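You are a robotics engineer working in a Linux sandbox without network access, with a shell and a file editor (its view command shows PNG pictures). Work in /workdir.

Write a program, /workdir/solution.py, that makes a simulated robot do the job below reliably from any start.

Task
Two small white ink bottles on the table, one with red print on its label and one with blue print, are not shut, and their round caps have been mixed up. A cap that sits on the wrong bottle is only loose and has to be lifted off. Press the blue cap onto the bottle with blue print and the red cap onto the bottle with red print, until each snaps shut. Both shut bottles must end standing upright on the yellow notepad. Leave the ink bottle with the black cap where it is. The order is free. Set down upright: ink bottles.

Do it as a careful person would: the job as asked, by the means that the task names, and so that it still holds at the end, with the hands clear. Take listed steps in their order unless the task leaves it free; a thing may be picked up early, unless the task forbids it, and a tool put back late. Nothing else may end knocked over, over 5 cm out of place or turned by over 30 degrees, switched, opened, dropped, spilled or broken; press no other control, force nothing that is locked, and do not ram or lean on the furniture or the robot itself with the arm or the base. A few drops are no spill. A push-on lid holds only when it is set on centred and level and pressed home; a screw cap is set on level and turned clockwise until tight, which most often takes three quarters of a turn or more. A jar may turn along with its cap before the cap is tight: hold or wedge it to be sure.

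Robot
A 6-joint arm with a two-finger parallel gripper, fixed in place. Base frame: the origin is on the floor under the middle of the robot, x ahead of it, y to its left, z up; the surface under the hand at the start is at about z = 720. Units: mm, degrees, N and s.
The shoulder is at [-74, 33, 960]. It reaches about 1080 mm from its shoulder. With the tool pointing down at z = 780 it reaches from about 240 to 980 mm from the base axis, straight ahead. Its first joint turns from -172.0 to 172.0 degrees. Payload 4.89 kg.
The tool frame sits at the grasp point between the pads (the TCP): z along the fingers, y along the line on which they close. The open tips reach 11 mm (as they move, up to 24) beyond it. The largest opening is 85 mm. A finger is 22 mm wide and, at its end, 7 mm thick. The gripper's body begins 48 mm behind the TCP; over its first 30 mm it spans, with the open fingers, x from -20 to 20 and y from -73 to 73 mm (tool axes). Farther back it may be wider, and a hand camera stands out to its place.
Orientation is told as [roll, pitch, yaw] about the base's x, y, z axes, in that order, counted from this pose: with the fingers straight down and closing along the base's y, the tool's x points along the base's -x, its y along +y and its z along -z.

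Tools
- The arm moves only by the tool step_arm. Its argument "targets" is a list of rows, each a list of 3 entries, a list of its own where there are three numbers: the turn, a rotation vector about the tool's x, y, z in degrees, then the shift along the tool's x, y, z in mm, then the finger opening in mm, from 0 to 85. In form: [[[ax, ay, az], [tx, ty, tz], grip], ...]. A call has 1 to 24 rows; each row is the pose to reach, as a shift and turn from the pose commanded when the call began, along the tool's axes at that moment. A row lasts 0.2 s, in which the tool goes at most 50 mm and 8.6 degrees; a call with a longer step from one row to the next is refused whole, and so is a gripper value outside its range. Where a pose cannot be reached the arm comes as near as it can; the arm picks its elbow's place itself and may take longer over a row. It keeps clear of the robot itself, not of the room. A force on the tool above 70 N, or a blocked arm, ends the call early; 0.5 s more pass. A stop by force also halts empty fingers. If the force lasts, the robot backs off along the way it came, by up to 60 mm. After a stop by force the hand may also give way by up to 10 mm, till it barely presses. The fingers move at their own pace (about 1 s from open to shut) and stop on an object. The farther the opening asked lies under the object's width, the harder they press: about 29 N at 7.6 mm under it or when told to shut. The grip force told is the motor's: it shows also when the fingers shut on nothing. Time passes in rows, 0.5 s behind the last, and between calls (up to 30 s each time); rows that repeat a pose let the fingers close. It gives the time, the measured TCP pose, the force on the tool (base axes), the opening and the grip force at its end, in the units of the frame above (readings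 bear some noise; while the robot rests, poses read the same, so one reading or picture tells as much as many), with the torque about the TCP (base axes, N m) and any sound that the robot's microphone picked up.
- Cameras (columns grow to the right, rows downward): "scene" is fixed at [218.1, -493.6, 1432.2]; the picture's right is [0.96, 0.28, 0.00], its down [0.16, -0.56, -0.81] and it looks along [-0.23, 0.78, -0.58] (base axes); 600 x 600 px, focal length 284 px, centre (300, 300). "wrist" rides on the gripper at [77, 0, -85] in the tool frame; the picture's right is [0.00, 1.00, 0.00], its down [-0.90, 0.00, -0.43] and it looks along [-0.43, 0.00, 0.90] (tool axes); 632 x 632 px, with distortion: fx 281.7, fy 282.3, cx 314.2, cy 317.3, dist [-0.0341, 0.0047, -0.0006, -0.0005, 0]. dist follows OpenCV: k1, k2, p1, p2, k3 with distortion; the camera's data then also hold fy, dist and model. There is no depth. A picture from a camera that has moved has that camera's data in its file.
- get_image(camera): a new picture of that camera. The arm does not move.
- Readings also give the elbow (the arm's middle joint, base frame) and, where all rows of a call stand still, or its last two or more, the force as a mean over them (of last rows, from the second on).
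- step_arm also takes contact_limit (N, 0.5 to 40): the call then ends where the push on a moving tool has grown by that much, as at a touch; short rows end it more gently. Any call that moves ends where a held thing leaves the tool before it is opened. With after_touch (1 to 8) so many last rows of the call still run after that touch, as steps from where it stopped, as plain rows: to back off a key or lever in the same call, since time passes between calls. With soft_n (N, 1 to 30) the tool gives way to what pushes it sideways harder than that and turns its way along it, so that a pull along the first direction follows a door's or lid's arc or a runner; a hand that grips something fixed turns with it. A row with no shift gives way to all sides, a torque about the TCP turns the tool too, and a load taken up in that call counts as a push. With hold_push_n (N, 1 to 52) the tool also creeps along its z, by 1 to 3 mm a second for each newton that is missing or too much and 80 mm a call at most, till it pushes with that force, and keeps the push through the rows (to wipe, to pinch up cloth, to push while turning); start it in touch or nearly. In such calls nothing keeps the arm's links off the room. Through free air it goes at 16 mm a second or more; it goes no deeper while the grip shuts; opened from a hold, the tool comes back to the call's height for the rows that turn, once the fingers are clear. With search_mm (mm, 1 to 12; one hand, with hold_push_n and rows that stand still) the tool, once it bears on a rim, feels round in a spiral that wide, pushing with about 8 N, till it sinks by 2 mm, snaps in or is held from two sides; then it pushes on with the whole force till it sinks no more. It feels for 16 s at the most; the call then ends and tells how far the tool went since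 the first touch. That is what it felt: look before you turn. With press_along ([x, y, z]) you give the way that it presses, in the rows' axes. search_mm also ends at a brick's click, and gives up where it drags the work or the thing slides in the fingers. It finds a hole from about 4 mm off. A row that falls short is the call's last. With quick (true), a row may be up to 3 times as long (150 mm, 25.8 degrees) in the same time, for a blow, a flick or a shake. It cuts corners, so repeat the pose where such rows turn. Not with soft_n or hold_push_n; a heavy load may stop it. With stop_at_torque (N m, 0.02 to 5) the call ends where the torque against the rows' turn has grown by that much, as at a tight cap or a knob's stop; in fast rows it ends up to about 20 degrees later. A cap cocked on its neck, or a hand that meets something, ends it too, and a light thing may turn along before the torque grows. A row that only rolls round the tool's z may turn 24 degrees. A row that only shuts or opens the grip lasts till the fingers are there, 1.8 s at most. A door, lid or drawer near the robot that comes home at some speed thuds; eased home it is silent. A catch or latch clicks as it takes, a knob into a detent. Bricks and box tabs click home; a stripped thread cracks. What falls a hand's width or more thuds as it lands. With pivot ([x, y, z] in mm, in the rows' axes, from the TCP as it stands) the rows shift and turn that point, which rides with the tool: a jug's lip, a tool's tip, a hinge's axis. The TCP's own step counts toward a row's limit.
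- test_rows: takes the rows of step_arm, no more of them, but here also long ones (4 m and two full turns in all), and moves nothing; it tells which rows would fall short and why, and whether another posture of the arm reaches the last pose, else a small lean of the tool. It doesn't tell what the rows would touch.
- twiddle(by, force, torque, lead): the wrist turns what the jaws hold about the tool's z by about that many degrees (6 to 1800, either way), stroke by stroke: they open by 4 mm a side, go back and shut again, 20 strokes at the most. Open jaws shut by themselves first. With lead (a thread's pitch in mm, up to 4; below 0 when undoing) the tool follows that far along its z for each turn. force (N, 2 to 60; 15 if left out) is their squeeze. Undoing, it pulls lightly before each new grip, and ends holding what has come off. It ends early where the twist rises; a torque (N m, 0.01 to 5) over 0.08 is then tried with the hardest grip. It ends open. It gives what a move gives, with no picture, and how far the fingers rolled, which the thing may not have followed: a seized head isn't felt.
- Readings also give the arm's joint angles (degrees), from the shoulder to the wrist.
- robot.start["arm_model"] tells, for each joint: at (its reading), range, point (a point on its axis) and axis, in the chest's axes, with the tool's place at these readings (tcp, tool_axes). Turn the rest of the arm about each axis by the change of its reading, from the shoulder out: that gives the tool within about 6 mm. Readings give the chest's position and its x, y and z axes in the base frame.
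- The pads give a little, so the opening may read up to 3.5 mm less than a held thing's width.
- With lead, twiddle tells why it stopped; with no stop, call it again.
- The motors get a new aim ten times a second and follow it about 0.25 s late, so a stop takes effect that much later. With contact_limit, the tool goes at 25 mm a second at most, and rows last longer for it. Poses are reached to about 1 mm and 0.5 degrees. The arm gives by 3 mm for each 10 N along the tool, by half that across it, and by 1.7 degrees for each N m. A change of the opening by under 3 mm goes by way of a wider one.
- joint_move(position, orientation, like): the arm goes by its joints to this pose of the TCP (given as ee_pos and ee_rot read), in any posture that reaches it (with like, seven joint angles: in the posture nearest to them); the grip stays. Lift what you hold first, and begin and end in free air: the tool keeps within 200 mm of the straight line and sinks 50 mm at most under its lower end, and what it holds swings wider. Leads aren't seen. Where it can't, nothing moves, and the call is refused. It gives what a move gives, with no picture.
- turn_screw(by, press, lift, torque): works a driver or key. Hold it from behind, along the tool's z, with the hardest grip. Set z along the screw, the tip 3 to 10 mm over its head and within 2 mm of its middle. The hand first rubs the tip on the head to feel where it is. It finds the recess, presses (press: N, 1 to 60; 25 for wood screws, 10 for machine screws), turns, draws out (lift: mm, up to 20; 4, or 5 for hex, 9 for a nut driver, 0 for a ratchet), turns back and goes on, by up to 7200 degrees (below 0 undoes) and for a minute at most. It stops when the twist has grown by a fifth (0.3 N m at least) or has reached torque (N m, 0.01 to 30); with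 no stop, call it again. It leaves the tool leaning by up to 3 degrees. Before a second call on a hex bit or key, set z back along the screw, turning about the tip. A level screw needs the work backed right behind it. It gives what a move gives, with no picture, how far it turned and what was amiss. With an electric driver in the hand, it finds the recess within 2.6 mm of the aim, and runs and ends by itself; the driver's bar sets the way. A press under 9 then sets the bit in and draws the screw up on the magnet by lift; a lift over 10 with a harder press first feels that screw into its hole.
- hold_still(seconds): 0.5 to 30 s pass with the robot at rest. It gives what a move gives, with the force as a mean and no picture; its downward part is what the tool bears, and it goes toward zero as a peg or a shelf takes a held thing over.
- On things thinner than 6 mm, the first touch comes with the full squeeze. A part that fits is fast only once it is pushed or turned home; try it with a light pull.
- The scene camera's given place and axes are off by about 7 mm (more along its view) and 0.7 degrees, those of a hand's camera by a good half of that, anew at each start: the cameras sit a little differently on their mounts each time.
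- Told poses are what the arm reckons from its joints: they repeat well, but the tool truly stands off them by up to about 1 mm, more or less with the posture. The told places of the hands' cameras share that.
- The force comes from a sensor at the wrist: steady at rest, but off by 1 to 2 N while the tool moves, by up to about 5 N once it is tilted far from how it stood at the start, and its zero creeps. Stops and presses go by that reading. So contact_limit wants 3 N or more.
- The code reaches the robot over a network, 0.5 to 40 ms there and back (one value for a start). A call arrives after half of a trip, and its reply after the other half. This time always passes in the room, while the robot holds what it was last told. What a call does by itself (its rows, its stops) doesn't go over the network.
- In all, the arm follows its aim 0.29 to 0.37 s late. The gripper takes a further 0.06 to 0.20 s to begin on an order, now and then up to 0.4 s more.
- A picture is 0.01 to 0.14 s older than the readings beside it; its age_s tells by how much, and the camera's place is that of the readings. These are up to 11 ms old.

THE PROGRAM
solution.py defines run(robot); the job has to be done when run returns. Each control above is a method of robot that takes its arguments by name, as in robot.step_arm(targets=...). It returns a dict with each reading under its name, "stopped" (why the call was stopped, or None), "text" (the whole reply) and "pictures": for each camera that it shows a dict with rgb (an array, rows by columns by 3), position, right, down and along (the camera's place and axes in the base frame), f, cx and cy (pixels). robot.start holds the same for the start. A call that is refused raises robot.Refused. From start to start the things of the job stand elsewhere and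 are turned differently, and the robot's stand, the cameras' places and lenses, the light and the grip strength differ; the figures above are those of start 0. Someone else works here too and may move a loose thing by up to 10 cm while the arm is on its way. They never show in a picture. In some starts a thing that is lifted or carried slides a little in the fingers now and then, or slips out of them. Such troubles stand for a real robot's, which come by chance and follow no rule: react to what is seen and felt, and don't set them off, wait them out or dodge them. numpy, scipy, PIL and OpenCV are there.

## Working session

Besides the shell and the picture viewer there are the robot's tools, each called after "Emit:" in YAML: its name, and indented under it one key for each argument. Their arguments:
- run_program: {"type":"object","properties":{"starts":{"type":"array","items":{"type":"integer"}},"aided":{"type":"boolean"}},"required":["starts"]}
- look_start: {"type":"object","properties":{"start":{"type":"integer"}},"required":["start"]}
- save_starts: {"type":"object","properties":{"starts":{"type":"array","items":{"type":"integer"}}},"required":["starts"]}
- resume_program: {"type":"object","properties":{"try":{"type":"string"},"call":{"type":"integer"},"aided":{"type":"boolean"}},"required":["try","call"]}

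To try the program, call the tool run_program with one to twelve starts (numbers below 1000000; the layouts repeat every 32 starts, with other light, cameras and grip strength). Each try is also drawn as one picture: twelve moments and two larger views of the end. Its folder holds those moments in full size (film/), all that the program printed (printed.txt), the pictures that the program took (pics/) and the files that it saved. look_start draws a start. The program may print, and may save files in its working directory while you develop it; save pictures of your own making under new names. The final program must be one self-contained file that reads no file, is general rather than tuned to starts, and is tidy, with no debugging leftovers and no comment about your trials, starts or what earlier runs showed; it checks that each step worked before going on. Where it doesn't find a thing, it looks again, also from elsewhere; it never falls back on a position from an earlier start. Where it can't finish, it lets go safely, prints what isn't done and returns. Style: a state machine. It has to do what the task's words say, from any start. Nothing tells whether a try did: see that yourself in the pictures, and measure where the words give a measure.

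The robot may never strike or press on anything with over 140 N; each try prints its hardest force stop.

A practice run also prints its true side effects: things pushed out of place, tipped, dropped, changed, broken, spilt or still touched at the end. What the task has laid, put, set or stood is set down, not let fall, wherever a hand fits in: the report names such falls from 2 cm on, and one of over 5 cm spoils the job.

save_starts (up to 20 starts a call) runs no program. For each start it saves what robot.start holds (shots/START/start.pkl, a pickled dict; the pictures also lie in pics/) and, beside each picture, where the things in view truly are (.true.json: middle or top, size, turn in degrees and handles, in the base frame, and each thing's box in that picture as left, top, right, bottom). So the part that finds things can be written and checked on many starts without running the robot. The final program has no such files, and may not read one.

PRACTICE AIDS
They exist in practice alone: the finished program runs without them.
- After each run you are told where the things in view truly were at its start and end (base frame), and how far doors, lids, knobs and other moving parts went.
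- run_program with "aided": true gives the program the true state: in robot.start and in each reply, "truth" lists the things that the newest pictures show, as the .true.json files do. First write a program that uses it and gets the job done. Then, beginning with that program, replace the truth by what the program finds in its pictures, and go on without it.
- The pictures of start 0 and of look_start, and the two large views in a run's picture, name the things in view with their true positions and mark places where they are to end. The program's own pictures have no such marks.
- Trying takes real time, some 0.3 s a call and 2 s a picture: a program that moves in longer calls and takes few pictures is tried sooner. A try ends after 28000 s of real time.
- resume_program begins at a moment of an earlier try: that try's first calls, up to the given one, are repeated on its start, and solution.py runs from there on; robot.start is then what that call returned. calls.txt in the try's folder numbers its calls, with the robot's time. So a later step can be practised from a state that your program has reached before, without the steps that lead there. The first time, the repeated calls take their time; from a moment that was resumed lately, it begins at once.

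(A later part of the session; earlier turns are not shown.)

View /tmp/a.png

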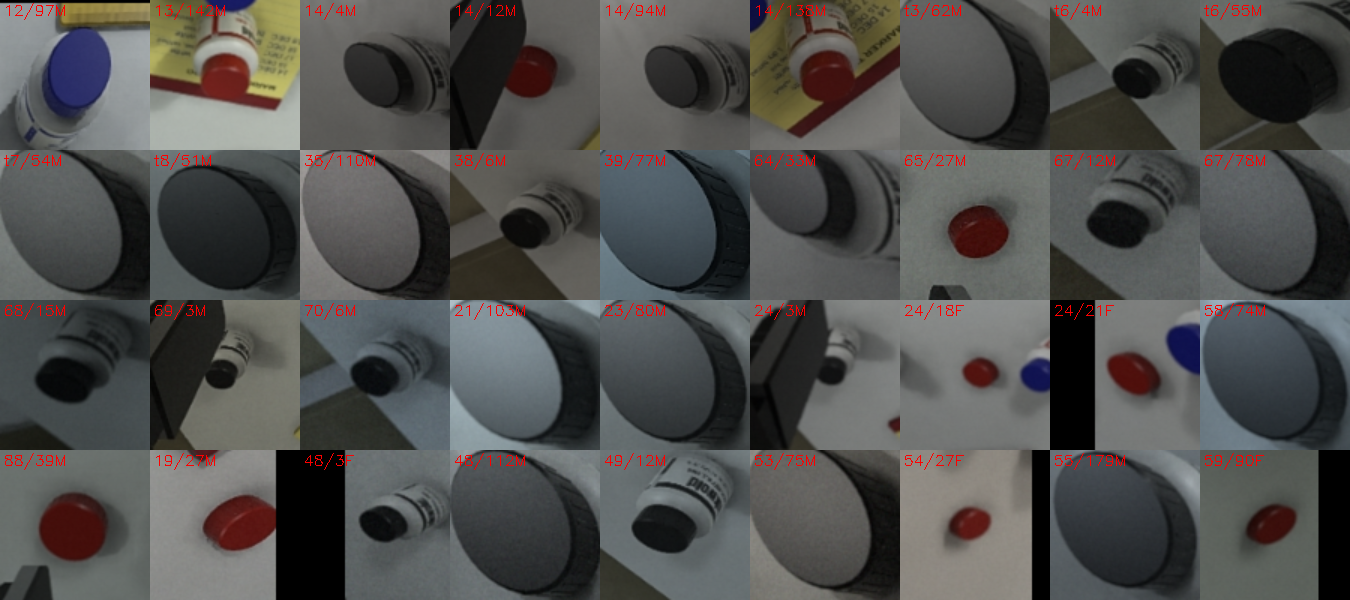

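Emit:
run_program:
  starts: [59,54,55,64,21,23,24,56,73,50,43,66]
  aided: true

```text
start 59: the program ran to its end; ended at 444 s after 310 calls; force stops 0; side effects: none; picture: runs/022_start59/film.png
truly, at the start (base frame, mm): ink refill pot middle [150.0, 505.0, 748.0], turned 0.0 degrees; ink refill pot middle [300.0, 505.0, 748.0], turned 0.0 degrees; test log pad middle [241.0, 812.0, 724.0], turned 32.0 degrees; ruler middle [-90.0, 638.0, 721.0], turned 2.0 degrees
truly, at the end (base frame, mm): ink refill pot middle [210.0, 822.0, 756.0], turned -1.0 degrees; ink refill pot middle [274.0, 781.0, 756.0], turned 26.0 degrees; test log pad middle [241.0, 812.0, 724.0], turned 32.0 degrees; refill pot cap middle [274.0, 781.0, 780.0], turned 73.0 degrees; refill pot cap middle [210.0, 822.0, 780.0], turned 12.0 degrees; marker cap middle [185.0, 1046.0, 846.0], turned 46.0 degrees; marker cap middle [197.0, 1060.0, 848.0], turned 41.0 degrees; marker cap middle [180.0, 1065.0, 848.0], turned 21.0 degrees; marker cap middle [195.0, 1076.0, 848.0], turned -71.0 degrees; marker middle [170.0, 1054.0, 794.0], turned 46.0 degrees; marker middle [183.0, 1064.0, 794.0], turned 41.0 degrees; marker middle [168.0, 1071.0, 795.0], turned 21.0 degrees; pen cup middle [171.0, 1069.0, 773.0], turned 0.0 degrees; paper strip middle [-76.0, 881.0, 724.0], its own corners [[-122.0, 732.0, 720.0], [-29.0, 733.0, 738.0], [-32.0, 1030.0, 733.0], [-126.0, 1029.0, 720.0]], 100% lying open; refill pot cap middle [510.0, 515.0, 772.0], turned 0.0 degrees; ruler middle [-90.0, 638.0, 721.0], turned 2.0 degrees
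Both bottles are shut and stand on the notepad.
cpu 44 visits {'survey': 4, 'calibrate': 1, 'plan': 15, 'take_cap': 6, 'set_cap': 5, 'press_cap': 2, 'recover': 3, 'push_cap': 1, 'park_cap': 1, 'take_bottle': 2, 'carry_bottle': 2, 'verify': 1}

start 54: the program ran to its end; ended at 231 s after 174 calls; force stops 0; side effects: none; picture: runs/022_start54/film.png
truly, at the start (base frame, mm): ink refill pot middle [179.0, 676.0, 748.0], turned -18.0 degrees; ink refill pot middle [200.0, 582.0, 748.0], turned 0.0 degrees; test log pad middle [106.0, 838.0, 724.0], turned 13.0 degrees; ruler middle [-190.0, 638.0, 721.0], turned 2.0 degrees; marker cap middle [-468.0, 628.0, 732.0], turned -92.0 degrees
truly, at the end (base frame, mm): ink refill pot middle [84.0, 858.0, 756.0], turned -11.0 degrees; ink refill pot middle [102.0, 783.0, 756.0], turned 10.0 degrees; test log pad middle [106.0, 838.0, 724.0], turned 13.0 degrees; refill pot cap middle [102.0, 783.0, 780.0], turned 15.0 degrees; refill pot cap middle [84.0, 858.0, 780.0], turned 12.0 degrees; marker cap middle [85.0, 1046.0, 846.0], turned 46.0 degrees; marker cap middle [97.0, 1060.0, 848.0], turned 41.0 degrees; marker cap middle [80.0, 1065.0, 848.0], turned 21.0 degrees; marker cap middle [95.0, 1076.0, 848.0], turned -71.0 degrees; marker middle [70.0, 1054.0, 794.0], turned 46.0 degrees; marker middle [83.0, 1064.0, 794.0], turned 41.0 degrees; marker middle [68.0, 1071.0, 795.0], turned 21.0 degrees; pen cup middle [71.0, 1069.0, 773.0], turned 0.0 degrees; paper strip middle [-176.0, 881.0, 724.0], its own corners [[-222.0, 732.0, 720.0], [-129.0, 733.0, 738.0], [-132.0, 1030.0, 733.0], [-226.0, 1029.0, 720.0]], 100% lying open; refill pot cap middle [410.0, 592.0, 772.0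], turned 0.0 degrees; ruler middle [-190.0, 638.0, 721.0], turned 2.0 degrees
Both bottles are shut and stand on the notepad.
cpu 10 visits {'survey': 1, 'calibrate': 1, 'plan': 7, 'take_cap': 2, 'set_cap': 2, 'press_cap': 2, 'take_bottle': 2, 'carry_bottle': 2, 'verify': 1}

start 55: the program ran to its end; ended at 212 s after 159 calls; force stops 0; side effects: none; picture: runs/022_start55/film.png
truly, at the start (base frame, mm): ink refill pot middle [161.0, 670.0, 748.0], turned 21.0 degrees; ink refill pot middle [250.0, 658.0, 748.0], turned 0.0 degrees; test log pad middle [126.0, 894.0, 724.0], turned -23.0 degrees; refill pot cap middle [250.0, 658.0, 772.0], turned 0.0 degrees; refill pot cap middle [460.0, 668.0, 772.0], turned 0.0 degrees; ink refill pot middle [460.0, 668.0, 748.0], turned 0.0 degrees; refill pot cap middle [350.0, 770.0, 727.0], turned 0.0 degrees
truly, at the end (base frame, mm): ink refill pot middle [143.0, 856.0, 756.0], turned 24.0 degrees; ink refill pot middle [68.0, 840.0, 756.0], turned 0.0 degrees; test log pad middle [126.0, 894.0, 724.0], turned -23.0 degrees; refill pot cap middle [143.0, 856.0, 780.0], turned 9.0 degrees; refill pot cap middle [68.0, 840.0, 780.0], turned 4.0 degrees; marker cap middle [135.0, 1096.0, 846.0], turned 46.0 degrees; marker cap middle [147.0, 1110.0, 848.0], turned 41.0 degrees; marker cap middle [130.0, 1115.0, 848.0], turned 21.0 degrees; marker cap middle [145.0, 1126.0, 848.0], turned -71.0 degrees; marker middle [120.0, 1104.0, 794.0], turned 46.0 degrees; marker middle [133.0, 1114.0, 794.0], turned 41.0 degrees; marker middle [118.0, 1121.0, 795.0], turned 21.0 degrees; pen cup middle [121.0, 1119.0, 773.0], turned 0.0 degrees; paper strip middle [-126.0, 931.0, 724.0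], its own corners [[-172.0, 782.0, 720.0], [-79.0, 783.0, 738.0], [-82.0, 1080.0, 733.0], [-176.0, 1079.0, 720.0]], 100% lying open; ruler middle [-140.0, 688.0, 721.0], turned 2.0 degrees
Both bottles are shut and stand on the notepad.
cpu 11 visits {'survey': 1, 'calibrate': 1, 'plan': 7, 'take_cap': 2, 'set_cap': 2, 'press_cap': 2, 'take_bottle': 2, 'carry_bottle': 2, 'verify': 1}

start 64: the program ran to its end; ended at 222 s after 162 calls; force stops 0; side effects: none; picture: runs/022_start64/film.png
truly, at the start (base frame, mm): ink refill pot middle [137.0, 565.0, 748.0], turned -46.0 degrees; ink refill pot middle [200.0, 480.0, 748.0], turned 0.0 degrees; test log pad middle [198.0, 796.0, 724.0], turned -79.0 degrees; refill pot cap middle [200.0, 480.0, 772.0], turned 0.0 degrees; refill pot cap middle [410.0, 490.0, 772.0], turned 0.0 degrees; ink refill pot middle [410.0, 490.0, 748.0], turned 0.0 degrees; refill pot cap middle [300.0, 670.0, 727.0], turned 0.0 degrees
truly, at the end (base frame, mm): ink refill pot middle [230.0, 779.0, 756.0], turned -51.0 degrees; ink refill pot middle [155.0, 787.0, 756.0], turned 38.0 degrees; test log pad middle [198.0, 796.0, 724.0], turned -79.0 degrees; refill pot cap middle [155.0, 787.0, 780.0], turned 40.0 degrees; refill pot cap middle [230.0, 779.0, 780.0], turned 3.0 degrees; marker cap middle [85.0, 996.0, 846.0], turned 46.0 degrees; marker cap middle [97.0, 1010.0, 848.0], turned 41.0 degrees; marker cap middle [80.0, 1015.0, 848.0], turned 21.0 degrees; marker cap middle [95.0, 1026.0, 848.0], turned -71.0 degrees; marker middle [83.0, 1014.0, 794.0], turned 41.0 degrees; pen cup middle [71.0, 1019.0, 773.0], turned 0.0 degrees; refill pot cap middle [410.0, 490.0, 772.0], turned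 0.0 degrees; ink refill pot middle [410.0, 490.0, 748.0], turned 0.0 degrees; paper strip middle [-176.0, 831.0, 724.0], its own corners [[-222.0, 682.0, 720.0], [-129.0, 683.0, 738.0], [-132.0, 980.0, 733.0], [-226.0, 979.0, 720.0]], 100% lying open
Both bottles are shut and stand on the notepad.
cpu 9 visits {'survey': 1, 'calibrate': 1, 'plan': 7, 'take_cap': 2, 'set_cap': 2, 'press_cap': 2, 'take_bottle': 2, 'carry_bottle': 2, 'verify': 1}

start 21: the program ran to its end; ended at 239 s after 175 calls; force stops 0; side effects: none; picture: runs/022_start21/film.png
truly, at the start (base frame, mm): ink refill pot middle [84.0, 714.0, 748.0], turned -146.0 degrees; ink refill pot middle [300.0, 589.0, 748.0], turned 0.0 degrees; test log pad middle [333.0, 890.0, 724.0], turned -63.0 degrees; refill pot cap middle [510.0, 599.0, 772.0], turned 0.0 degrees; ink refill pot middle [510.0, 599.0, 748.0], turned 0.0 degrees
truly, at the end (base frame, mm): ink refill pot middle [345.0, 873.0, 756.0], turned -162.0 degrees; ink refill pot middle [288.0, 821.0, 756.0], turned 6.0 degrees; test log pad middle [333.0, 890.0, 724.0], turned -63.0 degrees; refill pot cap middle [345.0, 873.0, 780.0], turned 3.0 degrees; refill pot cap middle [288.0, 821.0, 780.0], turned 9.0 degrees; marker cap middle [185.0, 1046.0, 846.0], turned 46.0 degrees; marker cap middle [197.0, 1060.0, 848.0], turned 41.0 degrees; marker cap middle [195.0, 1076.0, 848.0], turned -71.0 degrees; marker cap middle [180.0, 1065.0, 848.0], turned 21.0 degrees; marker middle [183.0, 1064.0, 794.0], turned 41.0 degrees; marker middle [170.0, 1054.0, 794.0], turned 46.0 degrees; pen cup middle [171.0, 1069.0, 773.0], turned 0.0 degrees; refill pot cap middle [510.0, 599.0, 772.0], turned 0.0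 degrees; ink refill pot middle [510.0, 599.0, 748.0], turned 0.0 degrees
Both bottles are shut and stand on the notepad.
cpu 10 visits {'survey': 1, 'calibrate': 1, 'plan': 7, 'take_cap': 2, 'set_cap': 2, 'press_cap': 2, 'take_bottle': 2, 'carry_bottle': 2, 'verify': 1}

start 23: the program ran to its end; ended at 230 s after 171 calls; force stops 0; side effects: none; picture: runs/022_start23/film.png
truly, at the start (base frame, mm): ink refill pot middle [161.0, 670.0, 748.0], turned 21.0 degrees; ink refill pot middle [250.0, 658.0, 748.0], turned 0.0 degrees; test log pad middle [126.0, 894.0, 724.0], turned -23.0 degrees; ruler middle [-140.0, 688.0, 721.0], turned 2.0 degrees; refill pot cap middle [250.0, 658.0, 772.0], turned 0.0 degrees; paper strip middle [-126.0, 931.0, 724.0], its own corners [[-172.0, 782.0, 720.0], [-79.0, 783.0, 738.0], [-82.0, 1080.0, 733.0], [-176.0, 1079.0, 720.0]], 100% lying open
truly, at the end (base frame, mm): ink refill pot middle [142.0, 856.0, 756.0], turned 25.0 degrees; ink refill pot middle [69.0, 841.0, 756.0], turned 0.0 degrees; test log pad middle [126.0, 894.0, 724.0], turned -23.0 degrees; refill pot cap middle [142.0, 856.0, 780.0], turned 10.0 degrees; refill pot cap middle [69.0, 841.0, 780.0], turned 4.0 degrees; marker cap middle [135.0, 1096.0, 846.0], turned 46.0 degrees; marker cap middle [147.0, 1110.0, 848.0], turned 41.0 degrees; marker cap middle [130.0, 1115.0, 848.0], turned 21.0 degrees; marker cap middle [145.0, 1126.0, 848.0], turned -71.0 degrees; marker middle [120.0, 1104.0, 794.0], turned 46.0 degrees; marker middle [133.0, 1114.0, 794.0], turned 41.0 degrees; marker middle [118.0, 1121.0, 795.0], turned 21.0 degrees; pen cup middle [121.0, 1119.0, 773.0], turned 0.0 degrees; paper strip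 middle [-126.0, 931.0, 724.0], its own corners [[-172.0, 782.0, 720.0], [-79.0, 783.0, 738.0], [-82.0, 1080.0, 733.0], [-176.0, 1079.0, 720.0]], 100% lying open; ruler middle [-140.0, 688.0, 721.0], turned 2.0 degrees
Both bottles are shut and stand on the notepad.
cpu 10 visits {'survey': 1, 'calibrate': 1, 'plan': 7, 'take_cap': 2, 'set_cap': 2, 'press_cap': 2, 'take_bottle': 2, 'carry_bottle': 2, 'verify': 1}

start 24: the program ran to its end; ended at 220 s after 166 calls; force stops 0; side effects: none; picture: runs/022_start24/film.png
truly, at the start (base frame, mm): ink refill pot middle [659.0, 379.0, 748.0], turned 156.0 degrees; ink refill pot middle [738.0, 314.0, 748.0], turned -45.0 degrees; test log pad middle [1018.0, 394.0, 724.0], turned 143.0 degrees; refill pot cap middle [738.0, 314.0, 772.0], turned -45.0 degrees; ruler middle [423.0, 550.0, 721.0], turned -43.0 degrees
truly, at the end (base frame, mm): ink refill pot middle [1016.0, 332.0, 756.0], turned 142.0 degrees; ink refill pot middle [958.0, 379.0, 756.0], turned -47.0 degrees; test log pad middle [1018.0, 394.0, 724.0], turned 143.0 degrees; refill pot cap middle [958.0, 379.0, 780.0], turned -41.0 degrees; refill pot cap middle [1016.0, 332.0, 780.0], turned -51.0 degrees; marker cap middle [924.0, 646.0, 848.0], turned -4.0 degrees; refill pot cap middle [894.0, 173.0, 772.0], turned -45.0 degrees; marker cap middle [906.0, 644.0, 846.0], turned 1.0 degrees; marker cap middle [934.0, 659.0, 848.0], turned -116.0 degrees; marker cap middle [916.0, 662.0, 848.0], turned -24.0 degrees; ink refill pot middle [894.0, 173.0, 748.0], turned -45.0 degrees; marker middle [917.0, 658.0, 794.0], turned -4.0 degrees; marker middle [900.0, 660.0, 794.0], turned 1.0 degrees; marker middle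 [929.0, 672.0, 795.0], turned -116.0 degrees; pen cup middle [911.0, 670.0, 773.0], turned -45.0 degrees
Both bottles are shut and stand on the notepad.
cpu 10 visits {'survey': 1, 'calibrate': 1, 'plan': 7, 'take_cap': 2, 'set_cap': 2, 'press_cap': 2, 'take_bottle': 2, 'carry_bottle': 2, 'verify': 1}

start 56: the program ran to its end; ended at 216 s after 161 calls; force stops 0; side effects: none; picture: runs/022_start56/film.png
truly, at the start (base frame, mm): ink refill pot middle [659.0, 379.0, 748.0], turned 156.0 degrees; ink refill pot middle [738.0, 314.0, 748.0], turned -45.0 degrees; test log pad middle [1017.0, 394.0, 724.0], turned 143.0 degrees
truly, at the end (base frame, mm): ink refill pot middle [1015.0, 333.0, 756.0], turned 142.0 degrees; ink refill pot middle [956.0, 379.0, 756.0], turned -47.0 degrees; test log pad middle [1017.0, 394.0, 724.0], turned 143.0 degrees; refill pot cap middle [956.0, 379.0, 780.0], turned -41.0 degrees; refill pot cap middle [1015.0, 333.0, 780.0], turned -53.0 degrees; marker cap middle [923.0, 646.0, 848.0], turned -4.0 degrees; refill pot cap middle [894.0, 173.0, 772.0], turned -45.0 degrees; marker cap middle [906.0, 644.0, 846.0], turned 1.0 degrees; marker cap middle [934.0, 659.0, 848.0], turned -116.0 degrees; marker cap middle [915.0, 662.0, 848.0], turned -24.0 degrees; ink refill pot middle [894.0, 173.0, 748.0], turned -45.0 degrees; marker middle [917.0, 659.0, 794.0], turned -4.0 degrees; marker middle [900.0, 661.0, 794.0], turned 1.0 degrees; marker middle [929.0, 672.0, 795.0], turned -116.0 degrees; marker middle [911.0, 675.0, 795.0], turned -24.0 degrees; pen cup middle [911.0, 671.0, 773.0], turned -45.0 degrees
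Both bottles are shut and stand on the notepad.
cpu 10 visits {'survey': 1, 'calibrate': 1, 'plan': 7, 'take_cap': 2, 'set_cap': 2, 'press_cap': 2, 'take_bottle': 2, 'carry_bottle': 2, 'verify': 1}

start 73: the program ran to its end; ended at 291 s after 224 calls; force stops 0; side effects: none; picture: runs/022_start73/film.png
truly, at the start (base frame, mm): ink refill pot middle [108.0, 796.0, 748.0], turned 73.0 degrees; ink refill pot middle [264.0, 700.0, 748.0], turned 0.0 degrees; test log pad middle [371.0, 961.0, 724.0], turned -145.0 degrees; marker cap middle [-368.0, 678.0, 732.0], turned -92.0 degrees; marker middle [-423.0, 678.0, 731.0], turned -92.0 degrees; marker middle [-417.0, 708.0, 731.0], turned 88.0 degrees; ruler middle [-90.0, 688.0, 721.0], turned 2.0 degrees; marker cap middle [-368.0, 741.0, 732.0], turned 92.0 degrees; tray of untested markers middle [-420.0, 725.0, 727.0], turned 0.0 degrees; marker middle [-423.0, 741.0, 731.0], turned 92.0 degrees; marker cap middle [-472.0, 708.0, 732.0], turned 88.0 degrees
truly, at the end (base frame, mm): ink refill pot middle [332.0, 962.0, 756.0], turned 53.0 degrees; ink refill pot middle [364.0, 890.0, 756.0], turned -2.0 degrees; test log pad middle [371.0, 961.0, 724.0], turned -145.0 degrees; refill pot cap middle [364.0, 890.0, 780.0], turned -9.0 degrees; refill pot cap middle [332.0, 962.0, 780.0], turned -7.0 degrees; marker cap middle [185.0, 1096.0, 846.0], turned 46.0 degrees; marker cap middle [197.0, 1110.0, 848.0], turned 41.0 degrees; marker cap middle [195.0, 1126.0, 848.0], turned -71.0 degrees; marker cap middle [180.0, 1115.0, 848.0], turned 21.0 degrees; marker middle [183.0, 1114.0, 794.0], turned 41.0 degrees; marker middle [170.0, 1104.0, 794.0], turned 46.0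 degrees; pen cup middle [171.0, 1119.0, 773.0], turned 0.0 degrees
Both bottles are shut and stand on the notepad.
cpu 17 visits {'survey': 3, 'calibrate': 1, 'plan': 9, 'take_cap': 2, 'set_cap': 2, 'press_cap': 2, 'take_bottle': 4, 'carry_bottle': 4, 'recover': 2, 'verify': 1}

start 50: the program ran to its end; ended at 215 s after 161 calls; force stops 0; side effects: none; picture: runs/022_start50/film.png
truly, at the start (base frame, mm): ink refill pot middle [102.0, 797.0, 748.0], turned 39.0 degrees; ink refill pot middle [250.0, 756.0, 748.0], turned 0.0 degrees; test log pad middle [79.0, 931.0, 724.0], turned 98.0 degrees
truly, at the end (base frame, mm): ink refill pot middle [109.0, 892.0, 756.0], turned 38.0 degrees; ink refill pot middle [34.0, 880.0, 756.0], turned -14.0 degrees; test log pad middle [79.0, 931.0, 724.0], turned 98.0 degrees; marker cap middle [135.0, 1096.0, 846.0], turned 46.0 degrees; refill pot cap middle [109.0, 892.0, 780.0], turned 11.0 degrees; marker cap middle [147.0, 1110.0, 848.0], turned 41.0 degrees; marker cap middle [130.0, 1115.0, 848.0], turned 21.0 degrees; refill pot cap middle [34.0, 880.0, 780.0], turned -8.0 degrees; marker cap middle [145.0, 1126.0, 848.0], turned -71.0 degrees; marker middle [120.0, 1104.0, 794.0], turned 46.0 degrees; marker middle [118.0, 1121.0, 795.0], turned 21.0 degrees; pen cup middle [121.0, 1119.0, 773.0], turned 0.0 degrees; paper strip middle [-126.0, 931.0, 724.0], its own corners [[-172.0, 782.0, 720.0], [-79.0, 783.0, 738.0], [-82.0, 1080.0, 733.0], [-176.0, 1079.0, 720.0]], 100% lying open; ruler middle [-140.0, 688.0, 721.0], turned 2.0 degrees
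Both bottles are shut and stand on the notepad.
cpu 11 visits {'survey': 1, 'calibrate': 1, 'plan': 7, 'take_cap': 2, 'set_cap': 2, 'press_cap': 2, 'take_bottle': 2, 'carry_bottle': 2, 'verify': 1}

start 43: the program ran to its end; ended at 220 s after 160 calls; force stops 0; side effects: none; picture: runs/022_start43/film.png
truly, at the start (base frame, mm): ink refill pot middle [453.0, 495.0, 748.0], turned 42.0 degrees; ink refill pot middle [548.0, 194.0, 748.0], turned -45.0 degrees; test log pad middle [774.0, 397.0, 724.0], turned -154.0 degrees; refill pot cap middle [548.0, 194.0, 772.0], turned -45.0 degrees; ruler middle [317.0, 515.0, 721.0], turned -43.0 degrees; refill pot cap middle [721.0, 226.0, 727.0], turned -45.0 degrees; refill pot cap middle [704.0, 53.0, 772.0], turned -45.0 degrees; paper strip middle [498.0, 677.0, 724.0], its own corners [[361.0, 604.0, 720.0], [427.0, 539.0, 738.0], [635.0, 751.0, 733.0], [567.0, 817.0, 720.0]], 100% lying open
truly, at the end (base frame, mm): ink refill pot middle [758.0, 445.0, 756.0], turned 24.0 degrees; ink refill pot middle [772.0, 365.0, 756.0], turned -39.0 degrees; test log pad middle [774.0, 397.0, 724.0], turned -154.0 degrees; refill pot cap middle [772.0, 365.0, 780.0], turned -37.0 degrees; refill pot cap middle [758.0, 445.0, 780.0], turned -34.0 degrees; marker cap middle [800.0, 609.0, 846.0], turned 1.0 degrees; pen cup middle [805.0, 635.0, 773.0], turned -45.0 degrees; refill pot cap middle [704.0, 53.0, 772.0], turned -45.0 degrees; ink refill pot middle [704.0, 53.0, 748.0], turned -45.0 degrees
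Both bottles are shut and stand on the notepad.
cpu 10 visits {'survey': 1, 'calibrate': 1, 'plan': 7, 'take_cap': 2, 'set_cap': 2, 'press_cap': 2, 'take_bottle': 2, 'carry_bottle': 2, 'verify': 1}

start 66: the program ran to its end; ended at 236 s after 172 calls; force stops 0; side effects: none; picture: runs/022_start66/film.png
truly, at the start (base frame, mm): ink refill pot middle [565.0, 609.0, 748.0], turned -114.0 degrees; ink refill pot middle [594.0, 311.0, 748.0], turned -45.0 degrees; test log pad middle [812.0, 525.0, 724.0], turned 76.0 degrees; refill pot cap middle [594.0, 311.0, 772.0], turned -45.0 degrees; refill pot cap middle [749.0, 170.0, 772.0], turned -45.0 degrees; refill pot cap middle [756.0, 333.0, 727.0], turned -45.0 degrees; ink refill pot middle [749.0, 170.0, 748.0], turned -45.0 degrees; ruler middle [352.0, 621.0, 721.0], turned -43.0 degrees
truly, at the end (base frame, mm): ink refill pot middle [834.0, 499.0, 756.0], turned -131.0 degrees; ink refill pot middle [755.0, 496.0, 756.0], turned -40.0 degrees; test log pad middle [812.0, 525.0, 724.0], turned 76.0 degrees; refill pot cap middle [834.0, 499.0, 780.0], turned -43.0 degrees; refill pot cap middle [755.0, 496.0, 780.0], turned -36.0 degrees; marker cap middle [835.0, 715.0, 846.0], turned 1.0 degrees; marker cap middle [853.0, 717.0, 848.0], turned -4.0 degrees; marker cap middle [863.0, 730.0, 848.0], turned -116.0 degrees; marker cap middle [845.0, 733.0, 848.0], turned -24.0 degrees; marker middle [846.0, 729.0, 794.0], turned -4.0 degrees; marker middle [829.0, 731.0, 794.0], turned 1.0 degrees; pen cup middle [840.0, 741.0, 773.0], turned -45.0 degrees; refill pot cap middle [749.0, 170.0, 772.0], turned -45.0 degrees
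Both bottles are shut and stand on the notepad.
cpu 11 visits {'survey': 1, 'calibrate': 1, 'plan': 7, 'take_cap': 2, 'set_cap': 2, 'press_cap': 2, 'take_bottle': 2, 'carry_bottle': 2, 'verify': 1}
```

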